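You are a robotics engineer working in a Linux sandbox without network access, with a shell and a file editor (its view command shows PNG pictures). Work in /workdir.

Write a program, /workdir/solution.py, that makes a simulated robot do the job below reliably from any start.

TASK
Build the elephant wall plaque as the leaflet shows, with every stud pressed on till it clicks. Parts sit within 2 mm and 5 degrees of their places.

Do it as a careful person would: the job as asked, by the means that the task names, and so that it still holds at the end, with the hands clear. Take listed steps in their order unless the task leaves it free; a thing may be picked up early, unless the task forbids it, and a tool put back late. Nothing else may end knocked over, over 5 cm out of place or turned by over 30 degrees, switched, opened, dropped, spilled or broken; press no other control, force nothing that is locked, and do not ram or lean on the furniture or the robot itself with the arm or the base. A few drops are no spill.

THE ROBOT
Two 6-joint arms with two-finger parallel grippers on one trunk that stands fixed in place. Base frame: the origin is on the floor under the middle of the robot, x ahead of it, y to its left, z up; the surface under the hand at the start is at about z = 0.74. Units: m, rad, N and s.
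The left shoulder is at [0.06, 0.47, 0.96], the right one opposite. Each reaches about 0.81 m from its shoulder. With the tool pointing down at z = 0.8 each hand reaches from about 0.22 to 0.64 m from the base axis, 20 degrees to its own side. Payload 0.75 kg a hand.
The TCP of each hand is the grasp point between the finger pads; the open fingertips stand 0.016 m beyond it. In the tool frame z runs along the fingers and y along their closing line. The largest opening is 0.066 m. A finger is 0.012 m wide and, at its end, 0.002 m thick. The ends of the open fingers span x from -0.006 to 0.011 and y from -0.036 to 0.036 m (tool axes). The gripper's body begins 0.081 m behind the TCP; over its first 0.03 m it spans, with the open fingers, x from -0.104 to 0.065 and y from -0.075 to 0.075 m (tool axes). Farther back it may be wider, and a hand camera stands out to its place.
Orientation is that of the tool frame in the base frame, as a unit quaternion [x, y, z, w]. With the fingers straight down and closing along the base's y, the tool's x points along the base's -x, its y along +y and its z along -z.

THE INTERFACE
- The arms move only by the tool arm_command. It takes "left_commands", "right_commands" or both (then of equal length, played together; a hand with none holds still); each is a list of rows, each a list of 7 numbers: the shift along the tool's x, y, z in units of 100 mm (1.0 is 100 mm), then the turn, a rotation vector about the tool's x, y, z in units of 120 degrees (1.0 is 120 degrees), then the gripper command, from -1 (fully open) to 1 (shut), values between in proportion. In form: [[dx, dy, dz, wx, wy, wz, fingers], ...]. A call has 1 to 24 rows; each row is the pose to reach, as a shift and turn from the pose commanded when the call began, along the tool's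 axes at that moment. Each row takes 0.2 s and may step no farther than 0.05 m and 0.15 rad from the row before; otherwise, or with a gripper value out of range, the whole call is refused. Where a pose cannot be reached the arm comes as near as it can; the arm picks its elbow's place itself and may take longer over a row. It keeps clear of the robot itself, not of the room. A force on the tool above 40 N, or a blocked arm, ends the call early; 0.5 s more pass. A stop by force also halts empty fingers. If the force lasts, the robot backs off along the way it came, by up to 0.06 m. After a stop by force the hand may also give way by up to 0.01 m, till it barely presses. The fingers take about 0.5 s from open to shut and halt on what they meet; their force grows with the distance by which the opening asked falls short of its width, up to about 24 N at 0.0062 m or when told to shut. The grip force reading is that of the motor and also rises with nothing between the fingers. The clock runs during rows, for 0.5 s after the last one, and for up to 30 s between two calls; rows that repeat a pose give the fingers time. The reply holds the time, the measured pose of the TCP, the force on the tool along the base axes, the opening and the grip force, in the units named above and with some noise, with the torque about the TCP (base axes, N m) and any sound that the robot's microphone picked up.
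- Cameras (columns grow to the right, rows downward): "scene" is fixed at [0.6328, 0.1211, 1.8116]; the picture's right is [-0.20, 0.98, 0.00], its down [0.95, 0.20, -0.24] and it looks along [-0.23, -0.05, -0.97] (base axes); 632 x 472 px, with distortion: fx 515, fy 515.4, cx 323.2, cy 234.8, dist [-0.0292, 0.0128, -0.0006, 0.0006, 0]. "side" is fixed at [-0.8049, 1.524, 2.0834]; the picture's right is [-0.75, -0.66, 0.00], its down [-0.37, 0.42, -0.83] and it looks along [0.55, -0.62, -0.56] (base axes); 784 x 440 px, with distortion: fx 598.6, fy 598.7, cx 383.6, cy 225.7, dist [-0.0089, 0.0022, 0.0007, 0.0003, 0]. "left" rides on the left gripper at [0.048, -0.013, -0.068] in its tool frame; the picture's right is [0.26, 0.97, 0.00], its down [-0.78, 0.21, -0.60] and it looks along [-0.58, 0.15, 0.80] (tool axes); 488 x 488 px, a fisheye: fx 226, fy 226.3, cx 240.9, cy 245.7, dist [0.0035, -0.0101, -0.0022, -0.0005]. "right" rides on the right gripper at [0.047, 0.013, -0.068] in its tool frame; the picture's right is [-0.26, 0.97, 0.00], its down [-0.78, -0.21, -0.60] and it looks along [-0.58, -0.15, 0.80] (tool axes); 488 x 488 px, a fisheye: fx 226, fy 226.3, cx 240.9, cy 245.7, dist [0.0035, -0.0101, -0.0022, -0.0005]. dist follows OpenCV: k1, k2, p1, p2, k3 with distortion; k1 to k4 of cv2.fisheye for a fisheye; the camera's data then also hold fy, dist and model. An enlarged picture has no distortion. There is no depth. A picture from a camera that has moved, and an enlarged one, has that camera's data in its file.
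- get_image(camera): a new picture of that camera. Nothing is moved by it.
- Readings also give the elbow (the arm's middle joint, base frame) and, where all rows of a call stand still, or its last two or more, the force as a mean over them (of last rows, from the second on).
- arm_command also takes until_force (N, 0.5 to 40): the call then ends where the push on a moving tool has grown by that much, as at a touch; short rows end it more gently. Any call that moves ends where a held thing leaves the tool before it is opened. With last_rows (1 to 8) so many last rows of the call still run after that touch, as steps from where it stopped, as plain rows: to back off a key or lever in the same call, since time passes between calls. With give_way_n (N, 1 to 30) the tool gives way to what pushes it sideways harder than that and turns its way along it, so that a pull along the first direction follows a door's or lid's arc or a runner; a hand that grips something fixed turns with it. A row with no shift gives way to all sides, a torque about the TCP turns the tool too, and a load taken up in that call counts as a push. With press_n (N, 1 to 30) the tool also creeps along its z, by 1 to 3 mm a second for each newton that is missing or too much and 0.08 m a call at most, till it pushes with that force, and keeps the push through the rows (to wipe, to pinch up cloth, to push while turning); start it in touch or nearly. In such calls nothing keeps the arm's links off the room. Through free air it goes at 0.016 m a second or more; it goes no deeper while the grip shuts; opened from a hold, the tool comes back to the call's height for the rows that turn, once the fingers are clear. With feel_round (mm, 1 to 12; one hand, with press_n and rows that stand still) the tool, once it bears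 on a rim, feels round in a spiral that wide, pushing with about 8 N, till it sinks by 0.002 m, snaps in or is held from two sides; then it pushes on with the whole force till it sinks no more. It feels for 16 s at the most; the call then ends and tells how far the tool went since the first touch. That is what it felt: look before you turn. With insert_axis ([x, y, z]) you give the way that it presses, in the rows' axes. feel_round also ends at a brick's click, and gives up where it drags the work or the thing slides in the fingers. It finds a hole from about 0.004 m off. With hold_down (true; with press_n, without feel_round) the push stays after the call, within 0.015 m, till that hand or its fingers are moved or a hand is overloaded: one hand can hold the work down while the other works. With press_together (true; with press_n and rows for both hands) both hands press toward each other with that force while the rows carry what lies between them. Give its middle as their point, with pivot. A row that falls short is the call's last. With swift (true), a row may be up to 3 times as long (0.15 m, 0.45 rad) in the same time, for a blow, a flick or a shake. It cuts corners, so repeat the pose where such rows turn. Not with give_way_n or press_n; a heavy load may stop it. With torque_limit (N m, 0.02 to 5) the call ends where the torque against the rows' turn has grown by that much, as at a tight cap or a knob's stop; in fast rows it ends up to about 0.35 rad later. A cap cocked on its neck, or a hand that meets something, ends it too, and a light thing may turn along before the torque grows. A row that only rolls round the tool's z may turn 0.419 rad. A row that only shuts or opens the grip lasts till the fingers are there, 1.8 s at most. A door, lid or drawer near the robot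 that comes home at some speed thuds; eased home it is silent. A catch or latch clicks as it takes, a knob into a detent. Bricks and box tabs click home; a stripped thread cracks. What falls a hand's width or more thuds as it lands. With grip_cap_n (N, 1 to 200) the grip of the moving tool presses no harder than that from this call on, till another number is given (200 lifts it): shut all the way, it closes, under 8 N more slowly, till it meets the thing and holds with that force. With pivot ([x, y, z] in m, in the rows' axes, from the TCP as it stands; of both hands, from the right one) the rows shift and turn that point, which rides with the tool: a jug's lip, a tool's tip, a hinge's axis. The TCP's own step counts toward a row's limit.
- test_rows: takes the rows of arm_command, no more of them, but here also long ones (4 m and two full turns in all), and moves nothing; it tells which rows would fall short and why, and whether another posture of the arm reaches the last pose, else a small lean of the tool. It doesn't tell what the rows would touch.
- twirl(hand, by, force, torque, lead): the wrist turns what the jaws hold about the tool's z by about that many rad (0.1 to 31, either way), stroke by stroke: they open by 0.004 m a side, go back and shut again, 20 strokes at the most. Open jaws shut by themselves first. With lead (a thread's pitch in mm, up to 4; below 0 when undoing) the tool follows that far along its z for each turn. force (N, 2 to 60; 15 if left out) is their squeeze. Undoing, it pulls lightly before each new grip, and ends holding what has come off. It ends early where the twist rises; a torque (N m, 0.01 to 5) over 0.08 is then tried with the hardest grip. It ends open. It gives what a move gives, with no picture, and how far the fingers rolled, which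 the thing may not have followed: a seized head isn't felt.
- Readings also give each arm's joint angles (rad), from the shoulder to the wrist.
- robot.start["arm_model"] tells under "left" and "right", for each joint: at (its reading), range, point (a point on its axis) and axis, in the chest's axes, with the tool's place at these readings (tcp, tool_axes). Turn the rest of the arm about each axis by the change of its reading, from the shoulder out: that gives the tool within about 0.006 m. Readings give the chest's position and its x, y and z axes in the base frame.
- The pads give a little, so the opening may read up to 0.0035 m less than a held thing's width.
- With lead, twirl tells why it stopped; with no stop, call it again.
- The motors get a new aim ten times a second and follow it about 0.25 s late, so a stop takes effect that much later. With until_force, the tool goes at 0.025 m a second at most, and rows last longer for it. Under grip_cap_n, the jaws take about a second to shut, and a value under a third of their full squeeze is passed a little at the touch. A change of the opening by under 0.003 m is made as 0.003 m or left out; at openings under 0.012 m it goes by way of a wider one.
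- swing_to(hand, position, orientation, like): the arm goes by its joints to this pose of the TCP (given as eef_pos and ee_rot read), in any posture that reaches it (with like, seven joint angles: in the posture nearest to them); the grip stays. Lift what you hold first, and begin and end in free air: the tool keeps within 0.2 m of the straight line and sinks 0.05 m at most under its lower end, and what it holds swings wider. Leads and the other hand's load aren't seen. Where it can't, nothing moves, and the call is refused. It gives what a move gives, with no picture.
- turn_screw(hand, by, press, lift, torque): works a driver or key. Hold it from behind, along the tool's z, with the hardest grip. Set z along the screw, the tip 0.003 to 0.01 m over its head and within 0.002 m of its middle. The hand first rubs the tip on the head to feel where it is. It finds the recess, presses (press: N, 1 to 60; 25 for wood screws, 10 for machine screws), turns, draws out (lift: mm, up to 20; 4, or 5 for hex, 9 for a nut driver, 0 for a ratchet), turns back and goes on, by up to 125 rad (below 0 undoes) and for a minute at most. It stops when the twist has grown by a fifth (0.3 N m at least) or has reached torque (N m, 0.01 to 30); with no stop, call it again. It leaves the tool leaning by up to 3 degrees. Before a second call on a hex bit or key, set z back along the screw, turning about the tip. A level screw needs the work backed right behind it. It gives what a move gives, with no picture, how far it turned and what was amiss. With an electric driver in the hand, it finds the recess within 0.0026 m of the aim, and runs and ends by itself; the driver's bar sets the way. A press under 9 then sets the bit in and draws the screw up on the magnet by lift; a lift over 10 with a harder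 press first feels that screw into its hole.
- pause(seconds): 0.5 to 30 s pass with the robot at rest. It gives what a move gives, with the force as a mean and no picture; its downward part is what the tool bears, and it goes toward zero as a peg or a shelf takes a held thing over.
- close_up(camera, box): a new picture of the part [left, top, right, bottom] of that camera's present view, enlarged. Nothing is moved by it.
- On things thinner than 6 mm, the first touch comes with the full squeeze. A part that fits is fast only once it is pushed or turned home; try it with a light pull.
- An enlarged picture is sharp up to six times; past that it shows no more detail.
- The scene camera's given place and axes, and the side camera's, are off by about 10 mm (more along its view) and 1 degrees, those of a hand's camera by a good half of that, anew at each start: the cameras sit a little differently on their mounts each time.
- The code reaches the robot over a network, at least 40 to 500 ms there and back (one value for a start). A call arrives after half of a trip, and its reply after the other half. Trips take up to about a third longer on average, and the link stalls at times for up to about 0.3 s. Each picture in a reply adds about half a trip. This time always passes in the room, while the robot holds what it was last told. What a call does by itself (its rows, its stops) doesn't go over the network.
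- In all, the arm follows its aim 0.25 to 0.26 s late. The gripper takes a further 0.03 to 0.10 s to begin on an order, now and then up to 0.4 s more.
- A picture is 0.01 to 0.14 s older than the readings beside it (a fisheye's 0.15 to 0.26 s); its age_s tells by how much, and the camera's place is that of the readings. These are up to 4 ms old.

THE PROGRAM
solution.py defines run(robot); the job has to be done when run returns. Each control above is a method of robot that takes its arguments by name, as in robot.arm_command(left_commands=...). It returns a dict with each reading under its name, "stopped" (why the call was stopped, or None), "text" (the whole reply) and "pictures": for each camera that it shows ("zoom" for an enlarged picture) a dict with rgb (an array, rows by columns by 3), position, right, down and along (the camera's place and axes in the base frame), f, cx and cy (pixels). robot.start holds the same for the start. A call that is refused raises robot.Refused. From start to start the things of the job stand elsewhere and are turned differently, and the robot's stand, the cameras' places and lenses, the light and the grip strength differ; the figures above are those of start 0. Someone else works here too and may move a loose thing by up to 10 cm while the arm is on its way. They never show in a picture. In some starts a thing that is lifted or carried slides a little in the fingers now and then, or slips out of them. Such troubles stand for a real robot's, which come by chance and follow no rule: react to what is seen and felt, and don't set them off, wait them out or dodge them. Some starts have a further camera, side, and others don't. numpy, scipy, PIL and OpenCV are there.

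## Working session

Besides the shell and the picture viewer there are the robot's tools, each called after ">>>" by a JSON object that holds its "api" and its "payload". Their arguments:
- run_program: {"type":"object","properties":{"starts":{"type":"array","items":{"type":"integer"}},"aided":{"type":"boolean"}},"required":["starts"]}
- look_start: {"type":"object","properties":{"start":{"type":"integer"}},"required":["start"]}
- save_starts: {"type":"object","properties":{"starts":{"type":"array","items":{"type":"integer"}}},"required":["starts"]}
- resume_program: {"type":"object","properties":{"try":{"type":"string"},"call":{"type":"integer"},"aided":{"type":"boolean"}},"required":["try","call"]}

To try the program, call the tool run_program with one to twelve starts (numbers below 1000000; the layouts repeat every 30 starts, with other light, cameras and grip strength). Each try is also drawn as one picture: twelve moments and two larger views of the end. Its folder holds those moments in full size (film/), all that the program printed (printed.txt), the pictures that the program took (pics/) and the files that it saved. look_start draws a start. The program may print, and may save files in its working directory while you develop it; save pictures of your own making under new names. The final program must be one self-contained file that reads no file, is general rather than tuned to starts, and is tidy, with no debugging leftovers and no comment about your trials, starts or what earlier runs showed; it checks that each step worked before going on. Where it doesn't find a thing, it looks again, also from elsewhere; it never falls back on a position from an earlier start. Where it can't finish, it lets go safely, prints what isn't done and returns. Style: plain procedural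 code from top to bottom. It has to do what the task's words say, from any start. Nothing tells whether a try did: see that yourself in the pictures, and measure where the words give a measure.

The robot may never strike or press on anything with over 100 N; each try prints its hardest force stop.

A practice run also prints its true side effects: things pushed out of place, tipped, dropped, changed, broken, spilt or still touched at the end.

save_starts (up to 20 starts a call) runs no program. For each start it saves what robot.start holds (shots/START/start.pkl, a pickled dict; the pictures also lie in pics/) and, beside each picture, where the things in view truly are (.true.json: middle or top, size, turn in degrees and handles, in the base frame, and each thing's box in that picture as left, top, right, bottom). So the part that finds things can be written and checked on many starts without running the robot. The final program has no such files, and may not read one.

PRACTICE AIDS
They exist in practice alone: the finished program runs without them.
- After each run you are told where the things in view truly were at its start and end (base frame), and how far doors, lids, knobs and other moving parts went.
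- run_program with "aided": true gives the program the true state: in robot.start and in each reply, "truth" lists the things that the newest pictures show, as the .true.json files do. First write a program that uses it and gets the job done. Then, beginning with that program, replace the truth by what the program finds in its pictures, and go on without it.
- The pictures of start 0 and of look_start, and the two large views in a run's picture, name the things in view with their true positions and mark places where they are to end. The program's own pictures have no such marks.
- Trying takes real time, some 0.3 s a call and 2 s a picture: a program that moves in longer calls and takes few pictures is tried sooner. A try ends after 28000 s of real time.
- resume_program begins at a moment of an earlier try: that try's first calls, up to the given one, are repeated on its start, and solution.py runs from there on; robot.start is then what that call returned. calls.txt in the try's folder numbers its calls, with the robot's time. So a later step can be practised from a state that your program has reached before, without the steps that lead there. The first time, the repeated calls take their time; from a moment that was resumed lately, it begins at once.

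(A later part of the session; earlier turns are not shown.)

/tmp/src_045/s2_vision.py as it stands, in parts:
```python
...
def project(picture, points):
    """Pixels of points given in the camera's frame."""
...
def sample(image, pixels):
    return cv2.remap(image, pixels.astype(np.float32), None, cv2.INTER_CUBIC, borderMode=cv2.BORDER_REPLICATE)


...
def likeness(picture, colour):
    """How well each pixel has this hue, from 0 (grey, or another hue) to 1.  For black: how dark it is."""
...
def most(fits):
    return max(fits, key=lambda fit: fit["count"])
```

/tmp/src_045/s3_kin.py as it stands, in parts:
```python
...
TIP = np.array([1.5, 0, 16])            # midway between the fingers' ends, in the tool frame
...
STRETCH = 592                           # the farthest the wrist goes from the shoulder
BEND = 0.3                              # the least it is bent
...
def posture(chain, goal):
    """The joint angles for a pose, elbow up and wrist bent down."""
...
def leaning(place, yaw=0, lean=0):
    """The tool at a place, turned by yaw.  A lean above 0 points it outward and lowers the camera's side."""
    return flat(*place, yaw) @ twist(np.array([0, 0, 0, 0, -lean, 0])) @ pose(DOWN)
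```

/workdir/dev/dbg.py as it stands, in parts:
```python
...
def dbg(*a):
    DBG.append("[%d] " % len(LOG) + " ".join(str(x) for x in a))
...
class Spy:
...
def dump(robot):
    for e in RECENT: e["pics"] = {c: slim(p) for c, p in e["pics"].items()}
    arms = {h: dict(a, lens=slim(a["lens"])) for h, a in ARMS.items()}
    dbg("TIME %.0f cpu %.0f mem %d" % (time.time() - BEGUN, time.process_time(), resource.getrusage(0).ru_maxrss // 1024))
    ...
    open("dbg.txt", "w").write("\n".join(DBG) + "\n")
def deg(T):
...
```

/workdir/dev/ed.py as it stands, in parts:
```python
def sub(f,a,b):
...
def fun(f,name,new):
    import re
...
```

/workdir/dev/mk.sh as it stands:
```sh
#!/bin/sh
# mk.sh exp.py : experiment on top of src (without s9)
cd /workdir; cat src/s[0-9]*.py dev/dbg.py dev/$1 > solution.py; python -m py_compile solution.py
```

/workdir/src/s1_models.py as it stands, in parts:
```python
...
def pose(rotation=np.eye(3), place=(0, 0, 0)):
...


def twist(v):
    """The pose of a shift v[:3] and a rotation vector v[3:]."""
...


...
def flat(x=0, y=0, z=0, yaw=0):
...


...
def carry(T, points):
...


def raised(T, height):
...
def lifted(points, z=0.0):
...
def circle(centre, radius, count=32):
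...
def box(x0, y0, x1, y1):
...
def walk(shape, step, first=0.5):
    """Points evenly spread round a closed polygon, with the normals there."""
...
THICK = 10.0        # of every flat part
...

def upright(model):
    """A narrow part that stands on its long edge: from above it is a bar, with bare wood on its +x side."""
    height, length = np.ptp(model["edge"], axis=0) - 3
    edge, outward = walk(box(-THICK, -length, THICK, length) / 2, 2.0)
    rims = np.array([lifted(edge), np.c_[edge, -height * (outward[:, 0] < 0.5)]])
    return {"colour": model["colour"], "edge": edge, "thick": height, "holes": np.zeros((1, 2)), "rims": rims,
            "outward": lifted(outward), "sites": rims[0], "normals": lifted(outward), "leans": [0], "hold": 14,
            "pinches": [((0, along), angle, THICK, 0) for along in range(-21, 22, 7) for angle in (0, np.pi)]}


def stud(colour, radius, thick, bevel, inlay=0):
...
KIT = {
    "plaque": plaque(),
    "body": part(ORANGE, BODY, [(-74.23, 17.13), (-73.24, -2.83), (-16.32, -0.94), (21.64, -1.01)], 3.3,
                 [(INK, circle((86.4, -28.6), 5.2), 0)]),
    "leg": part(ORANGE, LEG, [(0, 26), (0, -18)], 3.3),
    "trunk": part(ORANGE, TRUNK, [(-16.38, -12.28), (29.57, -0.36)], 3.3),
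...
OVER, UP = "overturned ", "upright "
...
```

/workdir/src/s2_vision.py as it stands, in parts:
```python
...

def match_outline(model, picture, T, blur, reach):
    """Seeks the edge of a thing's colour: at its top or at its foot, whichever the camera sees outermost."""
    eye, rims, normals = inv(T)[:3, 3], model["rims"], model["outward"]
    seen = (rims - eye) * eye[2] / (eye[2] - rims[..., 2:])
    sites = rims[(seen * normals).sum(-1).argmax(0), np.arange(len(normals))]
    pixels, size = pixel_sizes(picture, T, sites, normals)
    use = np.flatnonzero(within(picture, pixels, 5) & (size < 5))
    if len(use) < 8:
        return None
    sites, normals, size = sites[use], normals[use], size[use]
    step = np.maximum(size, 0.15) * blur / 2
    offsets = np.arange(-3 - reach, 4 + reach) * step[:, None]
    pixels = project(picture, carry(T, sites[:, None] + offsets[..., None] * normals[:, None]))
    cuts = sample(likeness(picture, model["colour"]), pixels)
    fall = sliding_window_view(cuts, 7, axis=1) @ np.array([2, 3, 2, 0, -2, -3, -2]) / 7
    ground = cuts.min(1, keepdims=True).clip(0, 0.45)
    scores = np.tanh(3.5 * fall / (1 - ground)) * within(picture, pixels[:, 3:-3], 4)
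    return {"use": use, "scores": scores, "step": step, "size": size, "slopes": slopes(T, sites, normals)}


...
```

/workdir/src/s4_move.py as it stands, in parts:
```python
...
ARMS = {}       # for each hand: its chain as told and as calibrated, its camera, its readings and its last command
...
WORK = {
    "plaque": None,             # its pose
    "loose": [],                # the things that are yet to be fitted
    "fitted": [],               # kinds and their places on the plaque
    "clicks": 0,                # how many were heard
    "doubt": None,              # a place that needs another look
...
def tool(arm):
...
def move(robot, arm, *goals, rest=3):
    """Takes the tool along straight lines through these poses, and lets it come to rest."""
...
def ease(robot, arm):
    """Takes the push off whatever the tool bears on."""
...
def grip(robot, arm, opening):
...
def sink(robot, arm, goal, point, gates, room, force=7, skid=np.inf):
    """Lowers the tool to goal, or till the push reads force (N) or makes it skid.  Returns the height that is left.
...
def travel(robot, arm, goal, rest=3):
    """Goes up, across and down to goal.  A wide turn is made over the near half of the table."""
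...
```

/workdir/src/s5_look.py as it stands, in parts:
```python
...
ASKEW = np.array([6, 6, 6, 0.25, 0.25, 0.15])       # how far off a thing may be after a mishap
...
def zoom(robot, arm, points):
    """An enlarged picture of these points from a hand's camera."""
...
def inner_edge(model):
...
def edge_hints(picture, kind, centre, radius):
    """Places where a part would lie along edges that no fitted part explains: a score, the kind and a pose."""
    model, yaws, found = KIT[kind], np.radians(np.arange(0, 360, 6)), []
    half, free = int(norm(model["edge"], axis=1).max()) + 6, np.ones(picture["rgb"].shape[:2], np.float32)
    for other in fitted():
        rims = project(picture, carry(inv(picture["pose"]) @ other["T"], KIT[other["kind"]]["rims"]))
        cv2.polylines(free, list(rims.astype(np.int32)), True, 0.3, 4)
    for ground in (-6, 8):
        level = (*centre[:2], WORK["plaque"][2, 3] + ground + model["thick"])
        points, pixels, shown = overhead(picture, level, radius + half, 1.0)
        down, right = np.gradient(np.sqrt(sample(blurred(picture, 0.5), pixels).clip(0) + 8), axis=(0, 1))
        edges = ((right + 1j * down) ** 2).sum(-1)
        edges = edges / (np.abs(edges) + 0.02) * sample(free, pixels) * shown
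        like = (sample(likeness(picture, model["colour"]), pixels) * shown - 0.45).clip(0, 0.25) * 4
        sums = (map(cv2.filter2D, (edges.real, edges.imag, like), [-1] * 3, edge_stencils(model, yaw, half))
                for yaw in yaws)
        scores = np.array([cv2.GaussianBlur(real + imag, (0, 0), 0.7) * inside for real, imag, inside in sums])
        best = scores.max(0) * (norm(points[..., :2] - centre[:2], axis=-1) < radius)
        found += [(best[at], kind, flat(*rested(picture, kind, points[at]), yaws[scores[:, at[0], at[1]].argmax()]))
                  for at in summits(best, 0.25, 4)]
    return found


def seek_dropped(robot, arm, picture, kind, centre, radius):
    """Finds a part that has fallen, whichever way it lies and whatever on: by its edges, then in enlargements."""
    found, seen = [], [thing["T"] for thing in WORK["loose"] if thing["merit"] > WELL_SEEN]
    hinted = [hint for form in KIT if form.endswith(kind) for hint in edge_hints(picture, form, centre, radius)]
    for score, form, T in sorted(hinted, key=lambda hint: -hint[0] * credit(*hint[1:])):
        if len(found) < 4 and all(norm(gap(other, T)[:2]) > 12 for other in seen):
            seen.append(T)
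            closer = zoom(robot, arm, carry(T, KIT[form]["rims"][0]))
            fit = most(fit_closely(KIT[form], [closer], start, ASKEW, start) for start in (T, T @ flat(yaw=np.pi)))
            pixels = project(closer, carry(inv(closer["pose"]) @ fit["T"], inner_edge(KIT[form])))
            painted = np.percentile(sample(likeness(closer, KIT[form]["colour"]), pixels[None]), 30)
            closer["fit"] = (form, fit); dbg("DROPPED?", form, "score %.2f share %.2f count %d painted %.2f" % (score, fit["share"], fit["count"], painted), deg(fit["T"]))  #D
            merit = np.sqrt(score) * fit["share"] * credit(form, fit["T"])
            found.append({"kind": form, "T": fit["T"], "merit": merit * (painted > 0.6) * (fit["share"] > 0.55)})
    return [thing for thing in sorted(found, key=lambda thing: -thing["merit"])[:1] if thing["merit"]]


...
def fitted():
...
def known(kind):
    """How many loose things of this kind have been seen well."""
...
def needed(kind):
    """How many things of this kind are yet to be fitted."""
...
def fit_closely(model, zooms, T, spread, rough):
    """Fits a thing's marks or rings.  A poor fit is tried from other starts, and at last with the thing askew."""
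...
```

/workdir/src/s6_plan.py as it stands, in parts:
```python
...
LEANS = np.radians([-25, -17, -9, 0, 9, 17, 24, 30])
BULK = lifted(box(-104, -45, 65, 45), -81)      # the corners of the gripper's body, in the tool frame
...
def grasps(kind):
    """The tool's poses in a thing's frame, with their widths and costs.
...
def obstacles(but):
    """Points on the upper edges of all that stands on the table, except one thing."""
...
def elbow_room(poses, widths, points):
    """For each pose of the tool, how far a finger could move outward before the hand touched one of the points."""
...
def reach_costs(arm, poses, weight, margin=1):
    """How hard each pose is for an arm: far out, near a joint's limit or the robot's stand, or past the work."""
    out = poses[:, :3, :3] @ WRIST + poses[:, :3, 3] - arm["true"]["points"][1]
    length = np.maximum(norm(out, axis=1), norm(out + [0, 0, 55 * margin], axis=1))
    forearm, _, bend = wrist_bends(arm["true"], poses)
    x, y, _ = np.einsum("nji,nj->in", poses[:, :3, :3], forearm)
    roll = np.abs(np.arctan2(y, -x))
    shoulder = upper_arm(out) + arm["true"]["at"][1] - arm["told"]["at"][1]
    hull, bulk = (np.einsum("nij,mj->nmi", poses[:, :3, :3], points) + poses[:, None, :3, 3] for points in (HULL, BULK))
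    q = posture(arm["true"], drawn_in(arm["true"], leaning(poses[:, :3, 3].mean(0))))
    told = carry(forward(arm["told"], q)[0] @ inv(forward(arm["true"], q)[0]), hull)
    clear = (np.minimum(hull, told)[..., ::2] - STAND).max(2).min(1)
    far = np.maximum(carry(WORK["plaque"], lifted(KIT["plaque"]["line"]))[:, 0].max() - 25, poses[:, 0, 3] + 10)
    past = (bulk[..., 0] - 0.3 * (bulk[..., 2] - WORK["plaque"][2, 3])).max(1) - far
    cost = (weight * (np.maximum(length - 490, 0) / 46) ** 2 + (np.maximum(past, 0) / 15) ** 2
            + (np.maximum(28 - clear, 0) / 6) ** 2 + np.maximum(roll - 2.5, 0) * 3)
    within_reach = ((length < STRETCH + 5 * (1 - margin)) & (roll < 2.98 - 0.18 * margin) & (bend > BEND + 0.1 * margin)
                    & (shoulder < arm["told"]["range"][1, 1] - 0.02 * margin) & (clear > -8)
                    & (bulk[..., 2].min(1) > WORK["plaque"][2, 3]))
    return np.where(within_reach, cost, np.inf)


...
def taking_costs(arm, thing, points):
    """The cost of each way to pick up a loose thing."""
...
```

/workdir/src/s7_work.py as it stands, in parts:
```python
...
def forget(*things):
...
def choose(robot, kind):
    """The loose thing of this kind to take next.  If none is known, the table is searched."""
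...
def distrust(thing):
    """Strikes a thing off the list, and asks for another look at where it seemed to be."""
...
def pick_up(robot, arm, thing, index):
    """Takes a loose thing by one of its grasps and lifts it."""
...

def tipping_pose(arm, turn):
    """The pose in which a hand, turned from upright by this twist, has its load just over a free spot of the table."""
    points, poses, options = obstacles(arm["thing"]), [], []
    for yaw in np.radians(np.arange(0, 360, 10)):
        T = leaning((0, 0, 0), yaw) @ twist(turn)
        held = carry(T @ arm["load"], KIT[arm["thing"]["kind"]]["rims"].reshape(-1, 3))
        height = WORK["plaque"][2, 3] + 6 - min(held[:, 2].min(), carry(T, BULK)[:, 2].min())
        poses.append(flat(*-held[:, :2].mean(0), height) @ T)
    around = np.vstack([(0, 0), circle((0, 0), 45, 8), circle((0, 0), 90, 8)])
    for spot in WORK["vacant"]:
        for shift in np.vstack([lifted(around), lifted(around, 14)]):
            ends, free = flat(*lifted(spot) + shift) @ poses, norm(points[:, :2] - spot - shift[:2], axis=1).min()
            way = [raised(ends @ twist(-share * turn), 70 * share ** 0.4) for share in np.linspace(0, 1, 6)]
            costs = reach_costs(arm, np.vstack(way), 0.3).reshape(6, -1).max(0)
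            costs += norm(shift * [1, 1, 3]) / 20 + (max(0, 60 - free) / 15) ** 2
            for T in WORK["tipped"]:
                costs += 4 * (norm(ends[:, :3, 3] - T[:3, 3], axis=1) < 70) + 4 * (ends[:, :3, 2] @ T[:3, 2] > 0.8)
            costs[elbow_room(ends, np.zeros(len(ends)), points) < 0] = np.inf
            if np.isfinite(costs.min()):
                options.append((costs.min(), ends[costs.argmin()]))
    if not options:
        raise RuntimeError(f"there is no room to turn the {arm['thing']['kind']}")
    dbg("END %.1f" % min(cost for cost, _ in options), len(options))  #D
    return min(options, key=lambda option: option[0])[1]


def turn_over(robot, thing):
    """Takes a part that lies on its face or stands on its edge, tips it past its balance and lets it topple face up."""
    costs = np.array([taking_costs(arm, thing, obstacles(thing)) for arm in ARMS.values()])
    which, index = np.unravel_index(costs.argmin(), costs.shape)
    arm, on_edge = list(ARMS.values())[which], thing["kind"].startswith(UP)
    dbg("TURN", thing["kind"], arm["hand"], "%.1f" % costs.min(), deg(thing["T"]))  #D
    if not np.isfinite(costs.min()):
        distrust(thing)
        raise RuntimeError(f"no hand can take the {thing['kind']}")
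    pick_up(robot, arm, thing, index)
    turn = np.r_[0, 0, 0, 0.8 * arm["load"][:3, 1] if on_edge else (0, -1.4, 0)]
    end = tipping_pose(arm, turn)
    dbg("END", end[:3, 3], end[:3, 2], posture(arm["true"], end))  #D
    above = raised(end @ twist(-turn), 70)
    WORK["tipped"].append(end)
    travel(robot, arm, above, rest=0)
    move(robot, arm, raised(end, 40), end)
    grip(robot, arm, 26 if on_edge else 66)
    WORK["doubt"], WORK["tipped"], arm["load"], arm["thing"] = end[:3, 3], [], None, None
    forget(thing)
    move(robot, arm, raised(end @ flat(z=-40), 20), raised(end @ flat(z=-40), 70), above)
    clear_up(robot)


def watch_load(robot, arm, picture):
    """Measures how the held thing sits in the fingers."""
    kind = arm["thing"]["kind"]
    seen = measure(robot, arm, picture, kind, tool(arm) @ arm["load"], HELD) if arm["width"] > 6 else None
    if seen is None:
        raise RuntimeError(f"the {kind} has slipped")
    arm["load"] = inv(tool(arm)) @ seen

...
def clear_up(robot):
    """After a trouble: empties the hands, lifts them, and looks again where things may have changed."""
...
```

View /tmp/a.png

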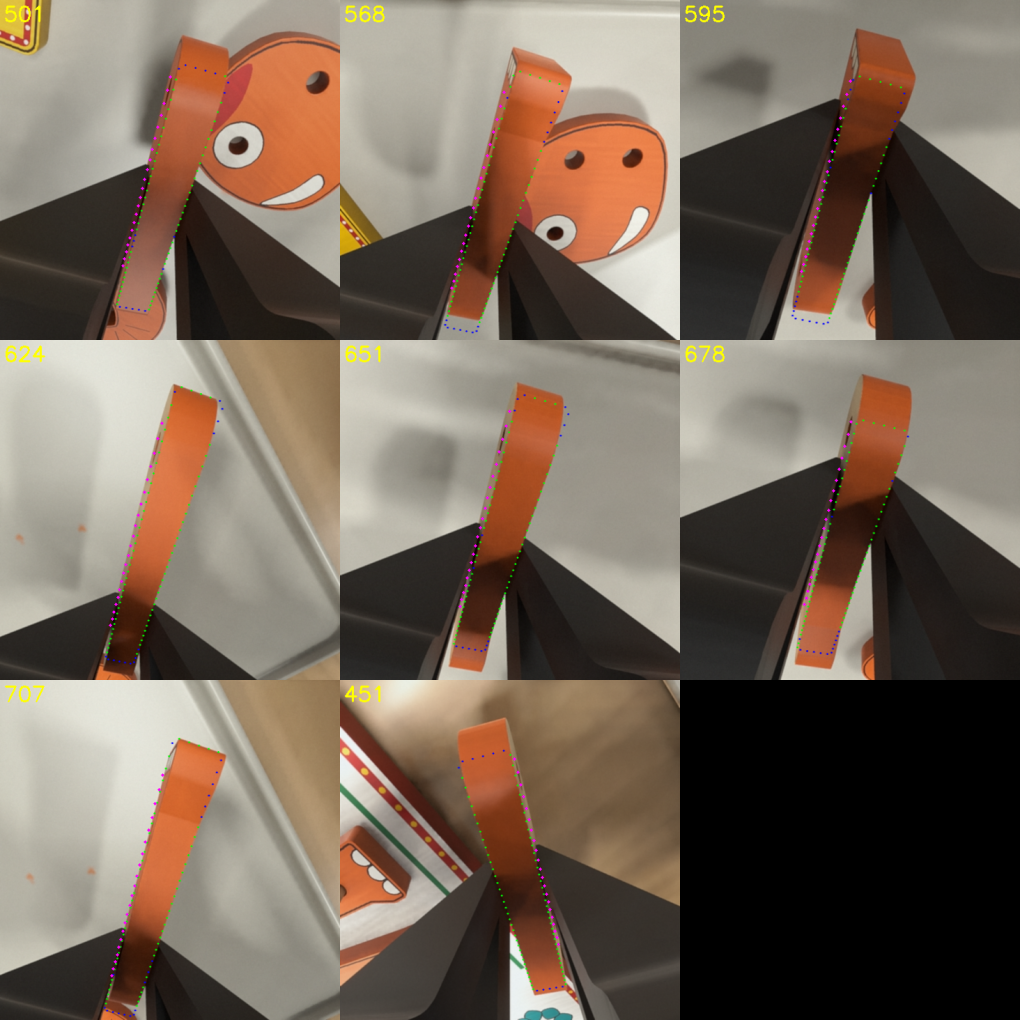

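```bash
cd /workdir/dev && cat > e_.py <<'E'
from ed import *
fun('s1_models.py','upright','''
def upright(model):
    """A narrow part that stands on its long edge: from above it is a bar."""
    height, length = np.ptp(model["edge"], axis=0) - 3
    edge, outward = walk(box(-THICK, -length, THICK, length) / 2, 2.0)
    rims = np.array([lifted(edge), np.c_[edge, -height * np.abs(outward[:, 1])]])
    return {"colour": model["colour"], "edge": edge, "thick": height, "holes": np.zeros((1, 2)), "rims": rims,
            "outward": lifted(outward), "sites": rims[0], "normals": lifted(outward), "leans": [0], "hold": 14,
            "pinches": [((0, along), angle, THICK, 0) for along in range(-21, 22, 7) for angle in (0, np.pi)]}
''')
sub('s2_vision.py','''def match_outline(''','''def likeness_at(picture, colour, points):
    return sample(likeness(picture, colour), project(picture, carry(inv(picture["pose"]), points))[None])


def match_outline(''')
sub('s5_look.py','''    for other in fitted():
        rims = project(picture, carry(inv(picture["pose"]) @ other["T"], KIT[other["kind"]]["rims"]))
        cv2.polylines(free, list(rims.astype(np.int32)), True, 0.3, 4)
''','''    border = walk(KIT["plaque"]["line"], 8)[0]
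    explained = [carry(WORK["plaque"], [lifted(border, 0), lifted(border, -12)])]
    for rims in explained + [carry(other["T"], KIT[other["kind"]]["rims"]) for other in fitted()]:
        cv2.polylines(free, list(project(picture, carry(inv(picture["pose"]), rims)).astype(np.int32)), True, 0.3, 4)
''')
sub('s5_look.py','along edges that no fitted part explains: a score, the kind and a pose.','along edges that the work doesn\'t explain: a score, the kind and a pose.')
sub('s5_look.py','''            pixels = project(closer, carry(inv(closer["pose"]) @ fit["T"], inner_edge(KIT[form])))
            painted = np.percentile(sample(likeness(closer, KIT[form]["colour"]), pixels[None]), 30)
''','''            painted = np.percentile(likeness_at(closer, KIT[form]["colour"], carry(fit["T"], inner_edge(KIT[form]))), 30)
''')
sub('s5_look.py','''            fit = most(fit_closely(KIT[form], [closer], start, ASKEW, start) for start in (T, T @ flat(yaw=np.pi)))
            painted = np.percentile(likeness_at(closer, KIT[form]["colour"], carry(fit["T"], inner_edge(KIT[form]))), 30)
''','''            fit = most(fit_closely(model, [closer], start, ASKEW, start) for start in (T, T @ flat(yaw=np.pi)))
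            painted = np.percentile(likeness_at(closer, model["colour"], carry(fit["T"], inner_edge(model))), 30)
''')
sub('s5_look.py','''            closer = zoom(robot, arm, carry(T, KIT[form]["rims"][0]))
''','''            model = KIT[form]
            closer = zoom(robot, arm, carry(T, model["rims"][0]))
''')
sub('s6_plan.py','''    within_reach = ((length < STRETCH + 5 * (1 - margin)) & (roll < 2.98 - 0.18 * margin) & (bend > BEND + 0.1 * margin)
                    & (shoulder < arm["told"]["range"][1, 1] - 0.02 * margin) & (clear > -8)
                    & (bulk[..., 2].min(1) > WORK["plaque"][2, 3]))
''','''    within_reach = ((length < STRETCH + 5 * (1 - margin)) & (roll < 2.98 - 0.18 * margin) & (bend > BEND + 0.1 * margin)
                    & (shoulder < arm["told"]["range"][1, 1] - 0.02 * margin) & (clear > -8)
                    & (np.arccos(z.clip(-1, 1)) < arm["told"]["range"][4, 1] - 0.1 * (1 + margin))
                    & (bulk[..., 2].min(1) > WORK["plaque"][2, 3]))
''')
sub('s6_plan.py','''    x, y, _ = np.einsum("nji,nj->in", poses[:, :3, :3], forearm)''','''    x, y, z = np.einsum("nji,nj->in", poses[:, :3, :3], forearm)''')
fun('s7_work.py','tipping_pose','''
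def bare_side(robot, arm):
    """On which side along the tool's y a part that is held on edge has its bare face.  The camera sees one face."""
    side, top = np.sign(arm["camera"][1, 3]), carry(arm["load"], [(0, along, 0) for along in range(-24, 25, 3)])
    face = carry(tool(arm), top + [0, side * THICK / 2, 7])
    painted = np.median(likeness_at(zoom(robot, arm, face), KIT[arm["thing"]["kind"]]["colour"], face))
    dbg("FACE %.2f" % painted)  #D
    return -side if painted > 0.46 else side


def tipping_pose(arm, turn):
    """The pose in which a hand, turned from upright by this twist, has its load on or over a free spot of the table."""
    points, poses, options = obstacles(arm["thing"]), [], []
    for yaw in np.radians(np.arange(0, 360, 10)):
        T = leaning((0, 0, 0), yaw) @ twist(turn)
        held = carry(T @ arm["load"], KIT[arm["thing"]["kind"]]["rims"].reshape(-1, 3))
        height = WORK["plaque"][2, 3] - min(held[:, 2].min() + 15, carry(T, BULK)[:, 2].min() - 6)
        poses.append(flat(*-held[:, :2].mean(0), height) @ T)
    around = np.vstack([(0, 0), circle((0, 0), 45, 8), circle((0, 0), 90, 8)])
    for spot in WORK["vacant"]:
        for shift in np.vstack([lifted(around), lifted(around, 14)]):
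            ends, free = flat(*lifted(spot) + shift) @ poses, norm(points[:, :2] - spot - shift[:2], axis=1).min()
            way = [raised(ends @ twist(-share * turn), 70 * share ** 0.4) for share in np.linspace(0, 1, 6)]
            costs = reach_costs(arm, np.vstack(way + [raised(ends @ flat(z=-40), 70)]), 0.3).reshape(7, -1).max(0)
            costs += norm(shift * [1, 1, 3]) / 20 + (max(0, 60 - free) / 15) ** 2
            for T in WORK["tipped"]:
                costs += 4 * (norm(ends[:, :3, 3] - T[:3, 3], axis=1) < 70) + 4 * (ends[:, :3, 2] @ T[:3, 2] > 0.8)
            costs[elbow_room(raised(ends, 6), np.zeros(len(ends)), points) < 0] = np.inf
            if np.isfinite(costs.min()):
                options.append((costs.min(), ends[costs.argmin()]))
    if not options:
        raise RuntimeError(f"there is no room to turn the {arm['thing']['kind']}")
    dbg("END %.1f" % min(cost for cost, _ in options), len(options))  #D
    return min(options, key=lambda option: option[0])[1]
''')
fun('s7_work.py','turn_over','''
def turn_over(robot, thing):
    """Takes a part that lies on its face or stands on its edge, tips it past its balance and lets it topple face up."""
    kind, on_edge, turn = thing["kind"], thing["kind"].startswith(UP), np.array([0, 0, 0, 0, -1.4, 0])
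    costs = np.array([taking_costs(arm, thing, obstacles(thing)) for arm in ARMS.values()])
    if not on_edge:     # it topples best where it hangs so far from the fingers that it reaches the table
        hangs = np.array([carry(twist(turn) @ inv(T), KIT[kind]["rims"][0])[:, 2].max() for T in grasps(kind)[0]])
        costs += np.maximum(carry(twist(turn), BULK)[:, 2].max() + 15 - hangs, 0) / 4
    which, index = np.unravel_index(costs.argmin(), costs.shape)
    arm = list(ARMS.values())[which]
    dbg("TURN", thing["kind"], arm["hand"], "%.1f" % costs.min(), deg(thing["T"]), "" if on_edge else (hangs[index], hangs.max(), carry(twist(turn), BULK)[:, 2].max()))  #D
    if not np.isfinite(costs.min()):
        distrust(thing)
        raise RuntimeError(f"no hand can take the {kind}")
    pick_up(robot, arm, thing, index)
    if on_edge:
        turn = np.array([0, 0, 0, 0.85 * bare_side(robot, arm), 0, 0])
    end = tipping_pose(arm, turn)
    dbg("END", end[:3, 3], end[:3, 2], posture(arm["true"], end))  #D
    above = raised(end @ twist(-turn), 70)
    WORK["tipped"].append(end)
    travel(robot, arm, above, rest=0)
    move(robot, arm, raised(end, 45), raised(end, 20))
    sink(robot, arm, end, TIP, [], 3)
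    ease(robot, arm)
    grip(robot, arm, 26 if on_edge else 66)
    WORK["doubt"], WORK["tipped"], arm["load"], arm["thing"] = end[:3, 3], [], None, None
    forget(thing)
    move(robot, arm, raised(end @ flat(z=-40), 20), raised(end @ flat(z=-40), 70), above)
    clear_up(robot)
''')
E
python e_.py && cat > t_.py <<'E'
from util import *
for kind in ('overturned leg','overturned body','overturned ear','overturned head','overturned cloth','overturned trunk','overturned howdah'):
    turn=np.array([0,0,0,0,-1.4,0]); P,W,C=grasps(kind)
    hangs=np.array([carry(twist(turn)@inv(T),KIT[kind]["rims"][0])[:,2].max() for T in P])
    b=carry(twist(turn),BULK)[:,2].max(); c=C+np.maximum(b+15-hangs,0)/4
    print(kind,len(P),'bulk',b.round(),'hangs',hangs.min().round(),hangs.max().round(),'best',hangs[c.argmin()].round(),hangs[C.argmin()].round(),np.sort(C)[:3],np.sort(c)[:3])
E
python t_.py
```

```text
overturned leg 27 bulk 50.0 hangs 8.0 68.0 best 61.0 36.0 [1.56 1.56 1.74] [4.87 4.9  5.18]
overturned body 46 bulk 50.0 hangs 15.0 149.0 best 117.0 46.0 [1.9 1.9 1.9] [1.9  2.1  2.56]
overturned ear 22 bulk 50.0 hangs 18.0 34.0 best 34.0 32.0 [1.53 1.53 1.59] [9.53 9.66 9.79]
overturned head 37 bulk 50.0 hangs 26.0 38.0 best 37.0 35.0 [2.33 2.33 2.34] [ 9.74  9.8  10.  ]
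overturned cloth 40 bulk 50.0 hangs 13.0 52.0 best 51.0 29.0 [1.55 1.57 1.59] [7.26 7.29 7.3 ]
overturned trunk 24 bulk 50.0 hangs 17.0 54.0 best 54.0 35.0 [1.57 1.57 1.57] [6.52 6.76 6.8 ]
overturned howdah 34 bulk 50.0 hangs 8.0 46.0 best 46.0 18.0 [1.52 1.52 1.54] [6.95 8.16 8.36]
```

```bash
cd /workdir && cat > dev/y4.py <<'E'
job = run
_rng = np.random.default_rng()
KINDS = ["leg"] * 4 + ["ear", "howdah"]
def tilts(robot, kind):
    r = robot.get_image(camera="scene")
    return [(t["centre"], t.get("tilt")) for t in r.get("truth", []) if kind in t["name"] and t.get("tilt", 0) > 25]
def upset(robot, kind, on_edge):
    thing = choose(robot, kind); poses = grasps(kind)[0]
    costs = np.array([taking_costs(arm, thing, obstacles(thing)) for arm in ARMS.values()])
    costs += 30 * (np.arange(len(poses)) % len(LEANS) != (3 if on_edge else 0))
    if on_edge: costs += 30 * (np.abs(poses[:, 0, 1]) < 0.9)
    which, index = np.unravel_index(costs.argmin(), costs.shape); arm = list(ARMS.values())[which]
    pick_up(robot, arm, thing, index)
    turn = np.array([0, 0, 0, _rng.choice([-1.15, 1.15]), 0, 0]) if on_edge else np.array([0, 0, 0, 0, -1.55, 0])
    end = tipping_pose(arm, turn); above = raised(end @ twist(-turn), 70)
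    travel(robot, arm, above, rest=0); move(robot, arm, raised(end, 45), raised(end, 20)); sink(robot, arm, end, TIP, [], 3); ease(robot, arm)
    grip(robot, arm, 66 if not on_edge else 40)
    WORK["doubt"], arm["load"], arm["thing"] = end[:3, 3], None, None
    forget(thing); WORK["dropped"].add(kind)
    move(robot, arm, raised(end @ flat(z=-40), 20), raised(end @ flat(z=-40), 70), above)
    clear_up(robot)
def build(robot):
    for n, kind in enumerate(KINDS):
        todo, troubled = True, False
        for k in range(8):
            try:
                if troubled: clear_up(robot); troubled = False
                if todo:
                    todo = False; upset(robot, kind, kind == "leg" and n % 2 == 0); dbg("UPSET", kind, tilts(robot, kind))
                odd = [t for t in WORK["loose"] if t["kind"].endswith(kind) and t["kind"] != kind]
                if not odd:
                    dbg("FLAT after", k, "known", known(kind), "of", needed(kind)); break
                turn_over(robot, odd[0]); dbg("TURNED", kind, tilts(robot, kind))
            except (RuntimeError, robot.Refused) as trouble:
                dbg("TROUBLE", trouble); troubled = True
def run(robot):
    robot = Spy(robot)
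    try:
        job(robot)
    except BaseException as e:
        import traceback; print(traceback.format_exc()[-600:])
    finally:
        dump(robot)
E
sh dev/mk.sh y4.py; rm -rf runs/046_start131 runs/048_start129 runs/045_start129; df -h /workdir | tail -1
```

```text
/dev/vda        252G  2.4G   79G   3% /
```

>>> {"api": "run_program", "payload": {"starts": [3,12,7,18], "aided": true}}

```text
start 3: the program ran to its end; ended at 695 s after 335 calls; force stops 0; side effects: none; picture: runs/052_start3/film.png
truly, at the start (base frame, m): elephant plaque middle [0.397, 0.086, 0.765], turned -95.0 degrees; elephant body middle [0.292, 0.418, 0.75], turned -89.0 degrees; elephant trunk middle [0.391, 0.481, 0.75], turned -89.0 degrees; red howdah middle [0.493, -0.192, 0.75], turned -88.0 degrees; elephant head middle [0.393, 0.357, 0.75], turned -89.0 degrees; saddle cloth middle [0.502, 0.376, 0.75], turned -64.0 degrees; elephant ear middle [0.657, 0.392, 0.745], turned -152.0 degrees; elephant leg middle [0.298, -0.181, 0.75], turned -88.0 degrees; elephant leg middle [0.299, -0.237, 0.75], turned -88.0 degrees; elephant leg middle [0.301, -0.293, 0.75], turned -88.0 degrees; elephant leg middle [0.303, -0.349, 0.75], turned -88.0 degrees; mirror stud middle [0.421, -0.178, 0.75], turned -88.0 degrees; mirror stud middle [0.434, -0.224, 0.75], turned -61.0 degrees; mirror stud middle [0.466, -0.267, 0.75], turned -26.0 degrees; mirror stud middle [0.425, -0.31, 0.75], turned -88.0 degrees; mirror stud middle [0.427, -0.352, 0.75], turned -88.0 degrees
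truly, at the end (base frame, m): elephant plaque middle [0.397, 0.086, 0.765], turned -95.0 degrees; elephant body middle [0.292, 0.418, 0.75], turned -89.0 degrees; elephant trunk middle [0.391, 0.481, 0.75], turned -89.0 degrees; red howdah middle [0.296, -0.138, 0.756], turned -178.0 degrees; elephant head middle [0.393, 0.357, 0.75], turned -89.0 degrees; saddle cloth middle [0.502, 0.376, 0.75], turned -64.0 degrees; elephant ear middle [0.657, 0.392, 0.745], turned -152.0 degrees; elephant leg middle [0.302, -0.281, 0.75], turned -74.0 degrees; elephant leg middle [0.299, -0.237, 0.75], turned -88.0 degrees; elephant leg middle [0.377, -0.498, 0.745], turned 177.0 degrees; elephant leg middle [0.346, -0.111, 0.752], turned 163.0 degrees; mirror stud middle [0.421, -0.178, 0.75], turned -88.0 degrees; mirror stud middle [0.433, -0.224, 0.75], turned -61.0 degrees; mirror stud middle [0.466, -0.267, 0.75], turned -26.0 degrees; mirror stud middle [0.425, -0.31, 0.75], turned -88.0 degrees; mirror stud middle [0.427, -0.352, 0.75], turned -88.0 degrees
Not fitted: body, leg, leg, leg, leg, howdah, trunk, cloth, head, ear, yellow stud, yellow stud, yellow stud, yellow stud, mirror stud, mirror stud, mirror stud, mirror stud, mirror stud, black stud.

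start 12: the program ran to its end; ended at 1386 s after 593 calls; force stops 0; side effects: none; picture: runs/052_start12/film.png
truly, at the start (base frame, m): elephant plaque middle [0.386, 0.053, 0.765], turned -14.0 degrees; elephant body middle [0.275, 0.405, 0.75], turned -86.0 degrees; elephant trunk middle [0.371, 0.474, 0.75], turned -86.0 degrees; red howdah middle [0.494, -0.186, 0.75], turned -91.0 degrees; elephant head middle [0.379, 0.35, 0.75], turned -86.0 degrees; saddle cloth middle [0.637, 0.343, 0.745], turned 125.0 degrees; elephant ear middle [0.645, 0.456, 0.745], turned 175.0 degrees; elephant leg middle [0.299, -0.163, 0.75], turned -91.0 degrees; elephant leg middle [0.298, -0.219, 0.75], turned -91.0 degrees; elephant leg middle [0.296, -0.275, 0.75], turned -91.0 degrees; elephant leg middle [0.295, -0.331, 0.75], turned -91.0 degrees; mirror stud middle [0.432, -0.196, 0.75], turned -146.0 degrees; mirror stud middle [0.464, -0.272, 0.75], turned 175.0 degrees; mirror stud middle [0.42, -0.256, 0.75], turned -91.0 degrees; mirror stud middle [0.419, -0.3, 0.75], turned -91.0 degrees; mirror stud middle [0.418, -0.342, 0.75], turned -91.0 degrees
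truly, at the end (base frame, m): elephant plaque middle [0.386, 0.053, 0.765], turned -14.0 degrees; elephant body middle [0.275, 0.405, 0.75], turned -86.0 degrees; elephant trunk middle [0.371, 0.474, 0.75], turned -86.0 degrees; red howdah middle [0.477, -0.17, 0.75], turned -127.0 degrees; elephant head middle [0.379, 0.35, 0.75], turned -86.0 degrees; saddle cloth middle [0.637, 0.343, 0.745], turned 125.0 degrees; elephant ear middle [0.58, 0.541, 0.745], turned -168.0 degrees; elephant leg middle [0.333, -0.194, 0.75], turned -126.0 degrees; elephant leg middle [0.224, -0.267, 0.756], turned -69.0 degrees; elephant leg middle [0.295, -0.276, 0.75], turned -94.0 degrees; elephant leg middle [0.315, -0.278, 0.76], turned -163.0 degrees; mirror stud middle [0.432, -0.196, 0.75], turned -146.0 degrees; mirror stud middle [0.464, -0.272, 0.75], turned 175.0 degrees; mirror stud middle [0.421, -0.256, 0.75], turned -92.0 degrees; mirror stud middle [0.419, -0.3, 0.75], turned -91.0 degrees; mirror stud middle [0.418, -0.342, 0.75], turned -92.0 degrees
Not fitted: body, leg, leg, leg, leg, howdah, trunk, cloth, head, ear, yellow stud, yellow stud, yellow stud, yellow stud, mirror stud, mirror stud, mirror stud, mirror stud, mirror stud, black stud.

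start 7: the program ran to its end; ended at 1181 s after 510 calls; force stops 0; side effects: none; picture: runs/052_start7/film.png
truly, at the start (base frame, m): elephant plaque middle [0.476, 0.11, 0.765], turned 175.0 degrees; elephant body middle [0.393, 0.387, 0.75], turned -90.0 degrees; elephant trunk middle [0.493, 0.449, 0.75], turned -90.0 degrees; red howdah middle [0.591, -0.192, 0.75], turned -84.0 degrees; elephant head middle [0.493, 0.325, 0.75], turned -90.0 degrees; saddle cloth middle [0.709, 0.352, 0.745], turned -96.0 degrees; elephant ear middle [0.611, 0.434, 0.75], turned 130.0 degrees; elephant leg middle [0.395, -0.194, 0.75], turned -84.0 degrees; elephant leg middle [0.401, -0.249, 0.75], turned -84.0 degrees; elephant leg middle [0.406, -0.305, 0.75], turned -84.0 degrees; elephant leg middle [0.412, -0.361, 0.75], turned -84.0 degrees; mirror stud middle [0.505, -0.19, 0.75], turned 23.0 degrees; mirror stud middle [0.523, -0.227, 0.75], turned -84.0 degrees; mirror stud middle [0.527, -0.271, 0.75], turned -84.0 degrees; mirror stud middle [0.531, -0.314, 0.75], turned -84.0 degrees; mirror stud middle [0.535, -0.356, 0.75], turned -84.0 degrees
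truly, at the end (base frame, m): elephant plaque middle [0.476, 0.11, 0.765], turned 175.0 degrees; elephant body middle [0.393, 0.387, 0.75], turned -90.0 degrees; elephant trunk middle [0.493, 0.449, 0.75], turned -89.0 degrees; red howdah middle [0.463, -0.247, 0.759], turned 149.0 degrees; elephant head middle [0.493, 0.325, 0.75], turned -90.0 degrees; saddle cloth middle [0.709, 0.352, 0.745], turned -96.0 degrees; elephant ear middle [0.636, 0.565, 0.745], turned 104.0 degrees; elephant leg middle [0.371, -0.229, 0.75], turned -129.0 degrees; elephant leg middle [0.388, -0.084, 0.745], turned 38.0 degrees; elephant leg middle [0.409, -0.297, 0.75], turned -93.0 degrees; elephant leg middle [0.412, -0.361, 0.75], turned -84.0 degrees; mirror stud middle [0.505, -0.19, 0.75], turned 23.0 degrees; mirror stud middle [0.523, -0.227, 0.75], turned -84.0 degrees; mirror stud middle [0.527, -0.271, 0.75], turned -84.0 degrees; mirror stud middle [0.531, -0.314, 0.75], turned -84.0 degrees; mirror stud middle [0.535, -0.356, 0.75], turned -84.0 degrees
Not fitted: body, leg, leg, leg, leg, howdah, trunk, cloth, head, ear, yellow stud, yellow stud, yellow stud, yellow stud, mirror stud, mirror stud, mirror stud, mirror stud, mirror stud, black stud.

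start 18: the program ran to its end; ended at 540 s after 271 calls; force stops 0; side effects: none; picture: runs/052_start18/film.png
truly, at the start (base frame, m): elephant plaque middle [0.469, 0.057, 0.765], turned 93.0 degrees; elephant body middle [0.383, 0.383, 0.75], turned -90.0 degrees; elephant trunk middle [0.483, 0.444, 0.75], turned -90.0 degrees; red howdah middle [0.589, -0.167, 0.75], turned -85.0 degrees; elephant head middle [0.483, 0.32, 0.75], turned -90.0 degrees; saddle cloth middle [0.73, 0.367, 0.745], turned 116.0 degrees; elephant ear middle [0.604, 0.37, 0.75], turned 142.0 degrees; elephant leg middle [0.4, -0.196, 0.75], turned -84.0 degrees; elephant leg middle [0.407, -0.251, 0.75], turned -84.0 degrees; elephant leg middle [0.413, -0.307, 0.75], turned -84.0 degrees; elephant leg middle [0.419, -0.362, 0.75], turned -84.0 degrees; mirror stud middle [0.538, -0.215, 0.75], turned 61.0 degrees; mirror stud middle [0.575, -0.25, 0.75], turned 45.0 degrees; mirror stud middle [0.533, -0.271, 0.75], turned -84.0 degrees; mirror stud middle [0.538, -0.314, 0.75], turned -84.0 degrees; mirror stud middle [0.543, -0.356, 0.75], turned -84.0 degrees
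truly, at the end (base frame, m): elephant plaque middle [0.405, 0.092, 0.765], turned 94.0 degrees; elephant body middle [0.383, 0.383, 0.75], turned -90.0 degrees; elephant trunk middle [0.483, 0.444, 0.75], turned -90.0 degrees; red howdah middle [0.589, -0.167, 0.75], turned -85.0 degrees; elephant head middle [0.483, 0.32, 0.75], turned -90.0 degrees; saddle cloth middle [0.73, 0.367, 0.745], turned 116.0 degrees; elephant ear middle [0.595, 0.396, 0.75], turned 142.0 degrees; elephant leg middle [0.4, -0.196, 0.75], turned -84.0 degrees; elephant leg middle [0.396, -0.253, 0.75], turned -81.0 degrees; elephant leg middle [0.316, -0.299, 0.752], turned 122.0 degrees; elephant leg middle [0.422, -0.356, 0.75], turned -90.0 degrees; mirror stud middle [0.538, -0.215, 0.75], turned 61.0 degrees; mirror stud middle [0.575, -0.25, 0.75], turned 45.0 degrees; mirror stud middle [0.533, -0.271, 0.75], turned -84.0 degrees; mirror stud middle [0.538, -0.314, 0.75], turned -84.0 degrees; mirror stud middle [0.543, -0.356, 0.75], turned -84.0 degrees
Not fitted: body, leg, leg, leg, leg, howdah, trunk, cloth, head, ear, yellow stud, yellow stud, yellow stud, yellow stud, mirror stud, mirror stud, mirror stud, mirror stud, mirror stud, black stud.
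```

```bash
cd /workdir; for s in 3 12 7 18; do echo == $s; grep 'UPSET\|FLAT\|TURN\|TROUBLE\|FACE\|STOP' runs/052_start$s/dbg.txt | sed 's/np.float64//g' | cut -c1-150; done
```

```text
== 3
[109] UPSET leg []
[109] FLAT after 0 known 4 of 4
[144] UPSET leg [([0.372, -0.462, 0.745], 180)]
[144] TURN overturned leg right 5.1 [ 428.8 -475.3  753.4    9.5    0.9 -172.7] ((61.05910266299596), (68.10794647841625), (50.286893874330396))
[171] STOPPED stopped in row 4 (right hand): the arm was blocked; the commanded pose is now the measured one
[171] TROUBLE the right arm didn't get to its goal (stopped in row 4 (right hand): the arm was blocked; the commanded pose is now the measured one)
[179] FLAT after 1 known 4 of 4
[208] UPSET leg []
[208] FLAT after 0 known 4 of 4
[236] UPSET leg []
[236] FLAT after 0 known 4 of 4
[242] TROUBLE a tray's rim is in the way beside the ear
[245] FLAT after 1 known 1 of 1
[279] UPSET howdah [([0.31, -0.162, 0.755], 172)]
[279] TURN overturned howdah right 8.7 [ 336.1 -182.3  762.8    7.4   -3.7   67.6] ((38.848979607764804), (46.07388517596624), (50.286893874330396))
[293] TROUBLE the fingers have missed the overturned howdah
[303] TURN overturned howdah right 9.6 [ 334.5 -183.   762.3    6.3   -6.9   68.1] ((35.426773632550145), (46.07388517596624), (50.286893874330396))
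[331] TURNED howdah [([0.296, -0.138, 0.756], 26)]
[331] FLAT after 2 known 1 of 1
== 12
[109] UPSET leg []
[109] FLAT after 0 known 4 of 4
[144] UPSET leg [([0.327, -0.252, 0.75], 180)]
[144] TURN overturned leg right 6.2 [ 357.6 -267.2  766.6    0.3   -0.5 -127.9] ((64.37199027922145), (68.10794647841625), (50.286893874330396))
[183] TURNED leg [([0.347, -0.238, 0.75], 180)]
[183] TURN overturned leg right 5.2 [ 376.9 -252.1  767.4    7.2    3.5 -151.3] ((55.6394437099768), (68.10794647841625), (50.286893874330396))
[230] TURNED leg []
[230] FLAT after 2 known 3 of 4
[239] STOPPED it is out of reach
[239] TROUBLE the right arm was stopped on its way down
[257] FLAT after 1 known 3 of 4
[298] UPSET leg [([0.342, -0.191, 0.75], 180)]
[298] TURN overturned leg right 7.6 [ 365.7 -206.1  769.9    1.7    4.6 -119.2] ((41.1911217005451), (68.10794647841625), (50.286893874330396))
[341] TURNED leg []
[341] TURN overturned leg left inf [ 252.9 -352.3  763.4   -5.1  -22.1 -170.1] ((60.832741303045665), (68.10794647841625), (50.286893874330396))
[341] TROUBLE no hand can take the overturned leg
[358] TURN upright leg right 0.0 [ 349.3 -225.   778.4   -3.7   -0.4   53.6] 
[362] TROUBLE the upright leg isn't where it was
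[374] TURN upright leg right 0.6 [460.2 -95.1 780.6  -3.9  -2.6  76.4] 
[388] TROUBLE the fingers have missed the upright leg
[408] FLAT after 4 known 3 of 4
[458] UPSET ear [([0.587, 0.497, 0.745], 180)]
[458] TURN overturned ear left 11.1 [ 552.2  498.8  761.8   -1.    -2.1 -145.7] ((27.75159698483553), (33.6885083952879), (50.286893874330396))
[503] TURNED ear []
[503] FLAT after 1 known 1 of 1
[549] UPSET howdah [([0.314, -0.159, 0.759], 157)]
[549] TURN overturned howdah right 7.0 [ 336.2 -175.7  775.6   -9.5   21.    61.8] ((46.07388517596624), (46.07388517596624), (50.286893874330396))
[590] TURNED howdah []
[590] FLAT after 1 known 1 of 1
== 7
[108] UPSET leg []
[108] FLAT after 0 known 4 of 4
[149] UPSET leg [([0.394, -0.187, 0.76], 176)]
[149] TURN overturned leg right 4.9 [ 374.4 -170.7  758.9    0.8   -5.3 -127. ] ((60.832741303045665), (68.10794647841625), (50.286893874330396))
[178] TURNED leg []
[178] FLAT after 1 known 4 of 4
[205] UPSET leg []
[205] FLAT after 0 known 4 of 4
[241] UPSET leg [([0.409, -0.172, 0.754], 169)]
[241] TURN overturned leg right 7.6 [ 389.9 -160.9  754.6   11.4   -4.9   81.3] ((49.55178252166726), (68.10794647841625), (50.286893874330396))
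[271] TURNED leg []
[271] FLAT after 1 known 5 of 4
[310] UPSET ear [([0.563, 0.466, 0.75], 180)]
[310] TURN overturned ear left 11.0 [552.8 477.7 748.9   0.6   1.3  17.3] ((32.26712434741546), (33.6885083952879), (50.286893874330396))
[350] TURNED ear [([0.614, 0.521, 0.754], 160)]
[350] TURN overturned ear left 15.1 [604.7 533.7 749.9 -17.3   5.   28.7] ((28.615533831982066), (33.6885083952879), (50.286893874330396))
[355] TROUBLE a tray's rim is in the way beside the overturned ear
[358] TURN overturned ear left 55.0 [605.2 533.4 750.5 -17.5   5.   28.1] ((28.615533831982066), (33.6885083952879), (50.286893874330396))
[369] TROUBLE the fingers have missed the overturned ear
[380] TURN overturned ear left 16.0 [604.8 542.8 749.6 -14.9   1.2   5.5] ((28.615533831982066), (33.6885083952879), (50.286893874330396))
[390] TROUBLE the fingers have missed the overturned ear
[399] TURN overturned ear left inf [626.9 575.7 742.9  -0.2   0.5 -76.9] ((33.55402504791012), (33.6885083952879), (50.286893874330396))
[399] TROUBLE no hand can take the overturned ear
[410] TURN overturned ear left inf [626.7 576.2 743.1  -0.3   0.2 -76.9] ((33.55402504791012), (33.6885083952879), (50.286893874330396))
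[410] TROUBLE no hand can take the overturned ear
[427] FLAT after 6 known 0 of 1
[473] UPSET howdah [([0.466, -0.271, 0.761], 178)]
[473] TURN overturned howdah right 6.9 [ 444.7 -256.8  761.     0.    -1.8   -2.9] ((46.07388517596624), (46.07388517596624), (50.286893874330396))
[488] STOPPED stopped in row 5 (right hand): the held thing left the tool; the commanded pose is now the measured one
[488] TROUBLE the right arm didn't get to its goal (stopped in row 5 (right hand): the held thing left the tool; the commanded pose is now the measure
[507] FLAT after 1 known 1 of 1
== 18
[141] UPSET leg []
[141] FLAT after 0 known 4 of 4
[153] STOPPED stopped in row 5 (right hand): the held thing left the tool; the commanded pose is now the measured one
[153] TROUBLE the right arm didn't get to its goal (stopped in row 5 (right hand): the held thing left the tool; the commanded pose is now the measure
[159] FLAT after 1 known 4 of 4
[189] UPSET leg []
[189] FLAT after 0 known 4 of 4
[218] UPSET leg []
[218] FLAT after 0 known 4 of 4
[258] UPSET ear [([0.595, 0.396, 0.75], 180)]
[258] FLAT after 0 known 0 of 1
[264] TROUBLE a tray's rim is in the way beside the howdah
[267] FLAT after 1 known 1 of 1
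```

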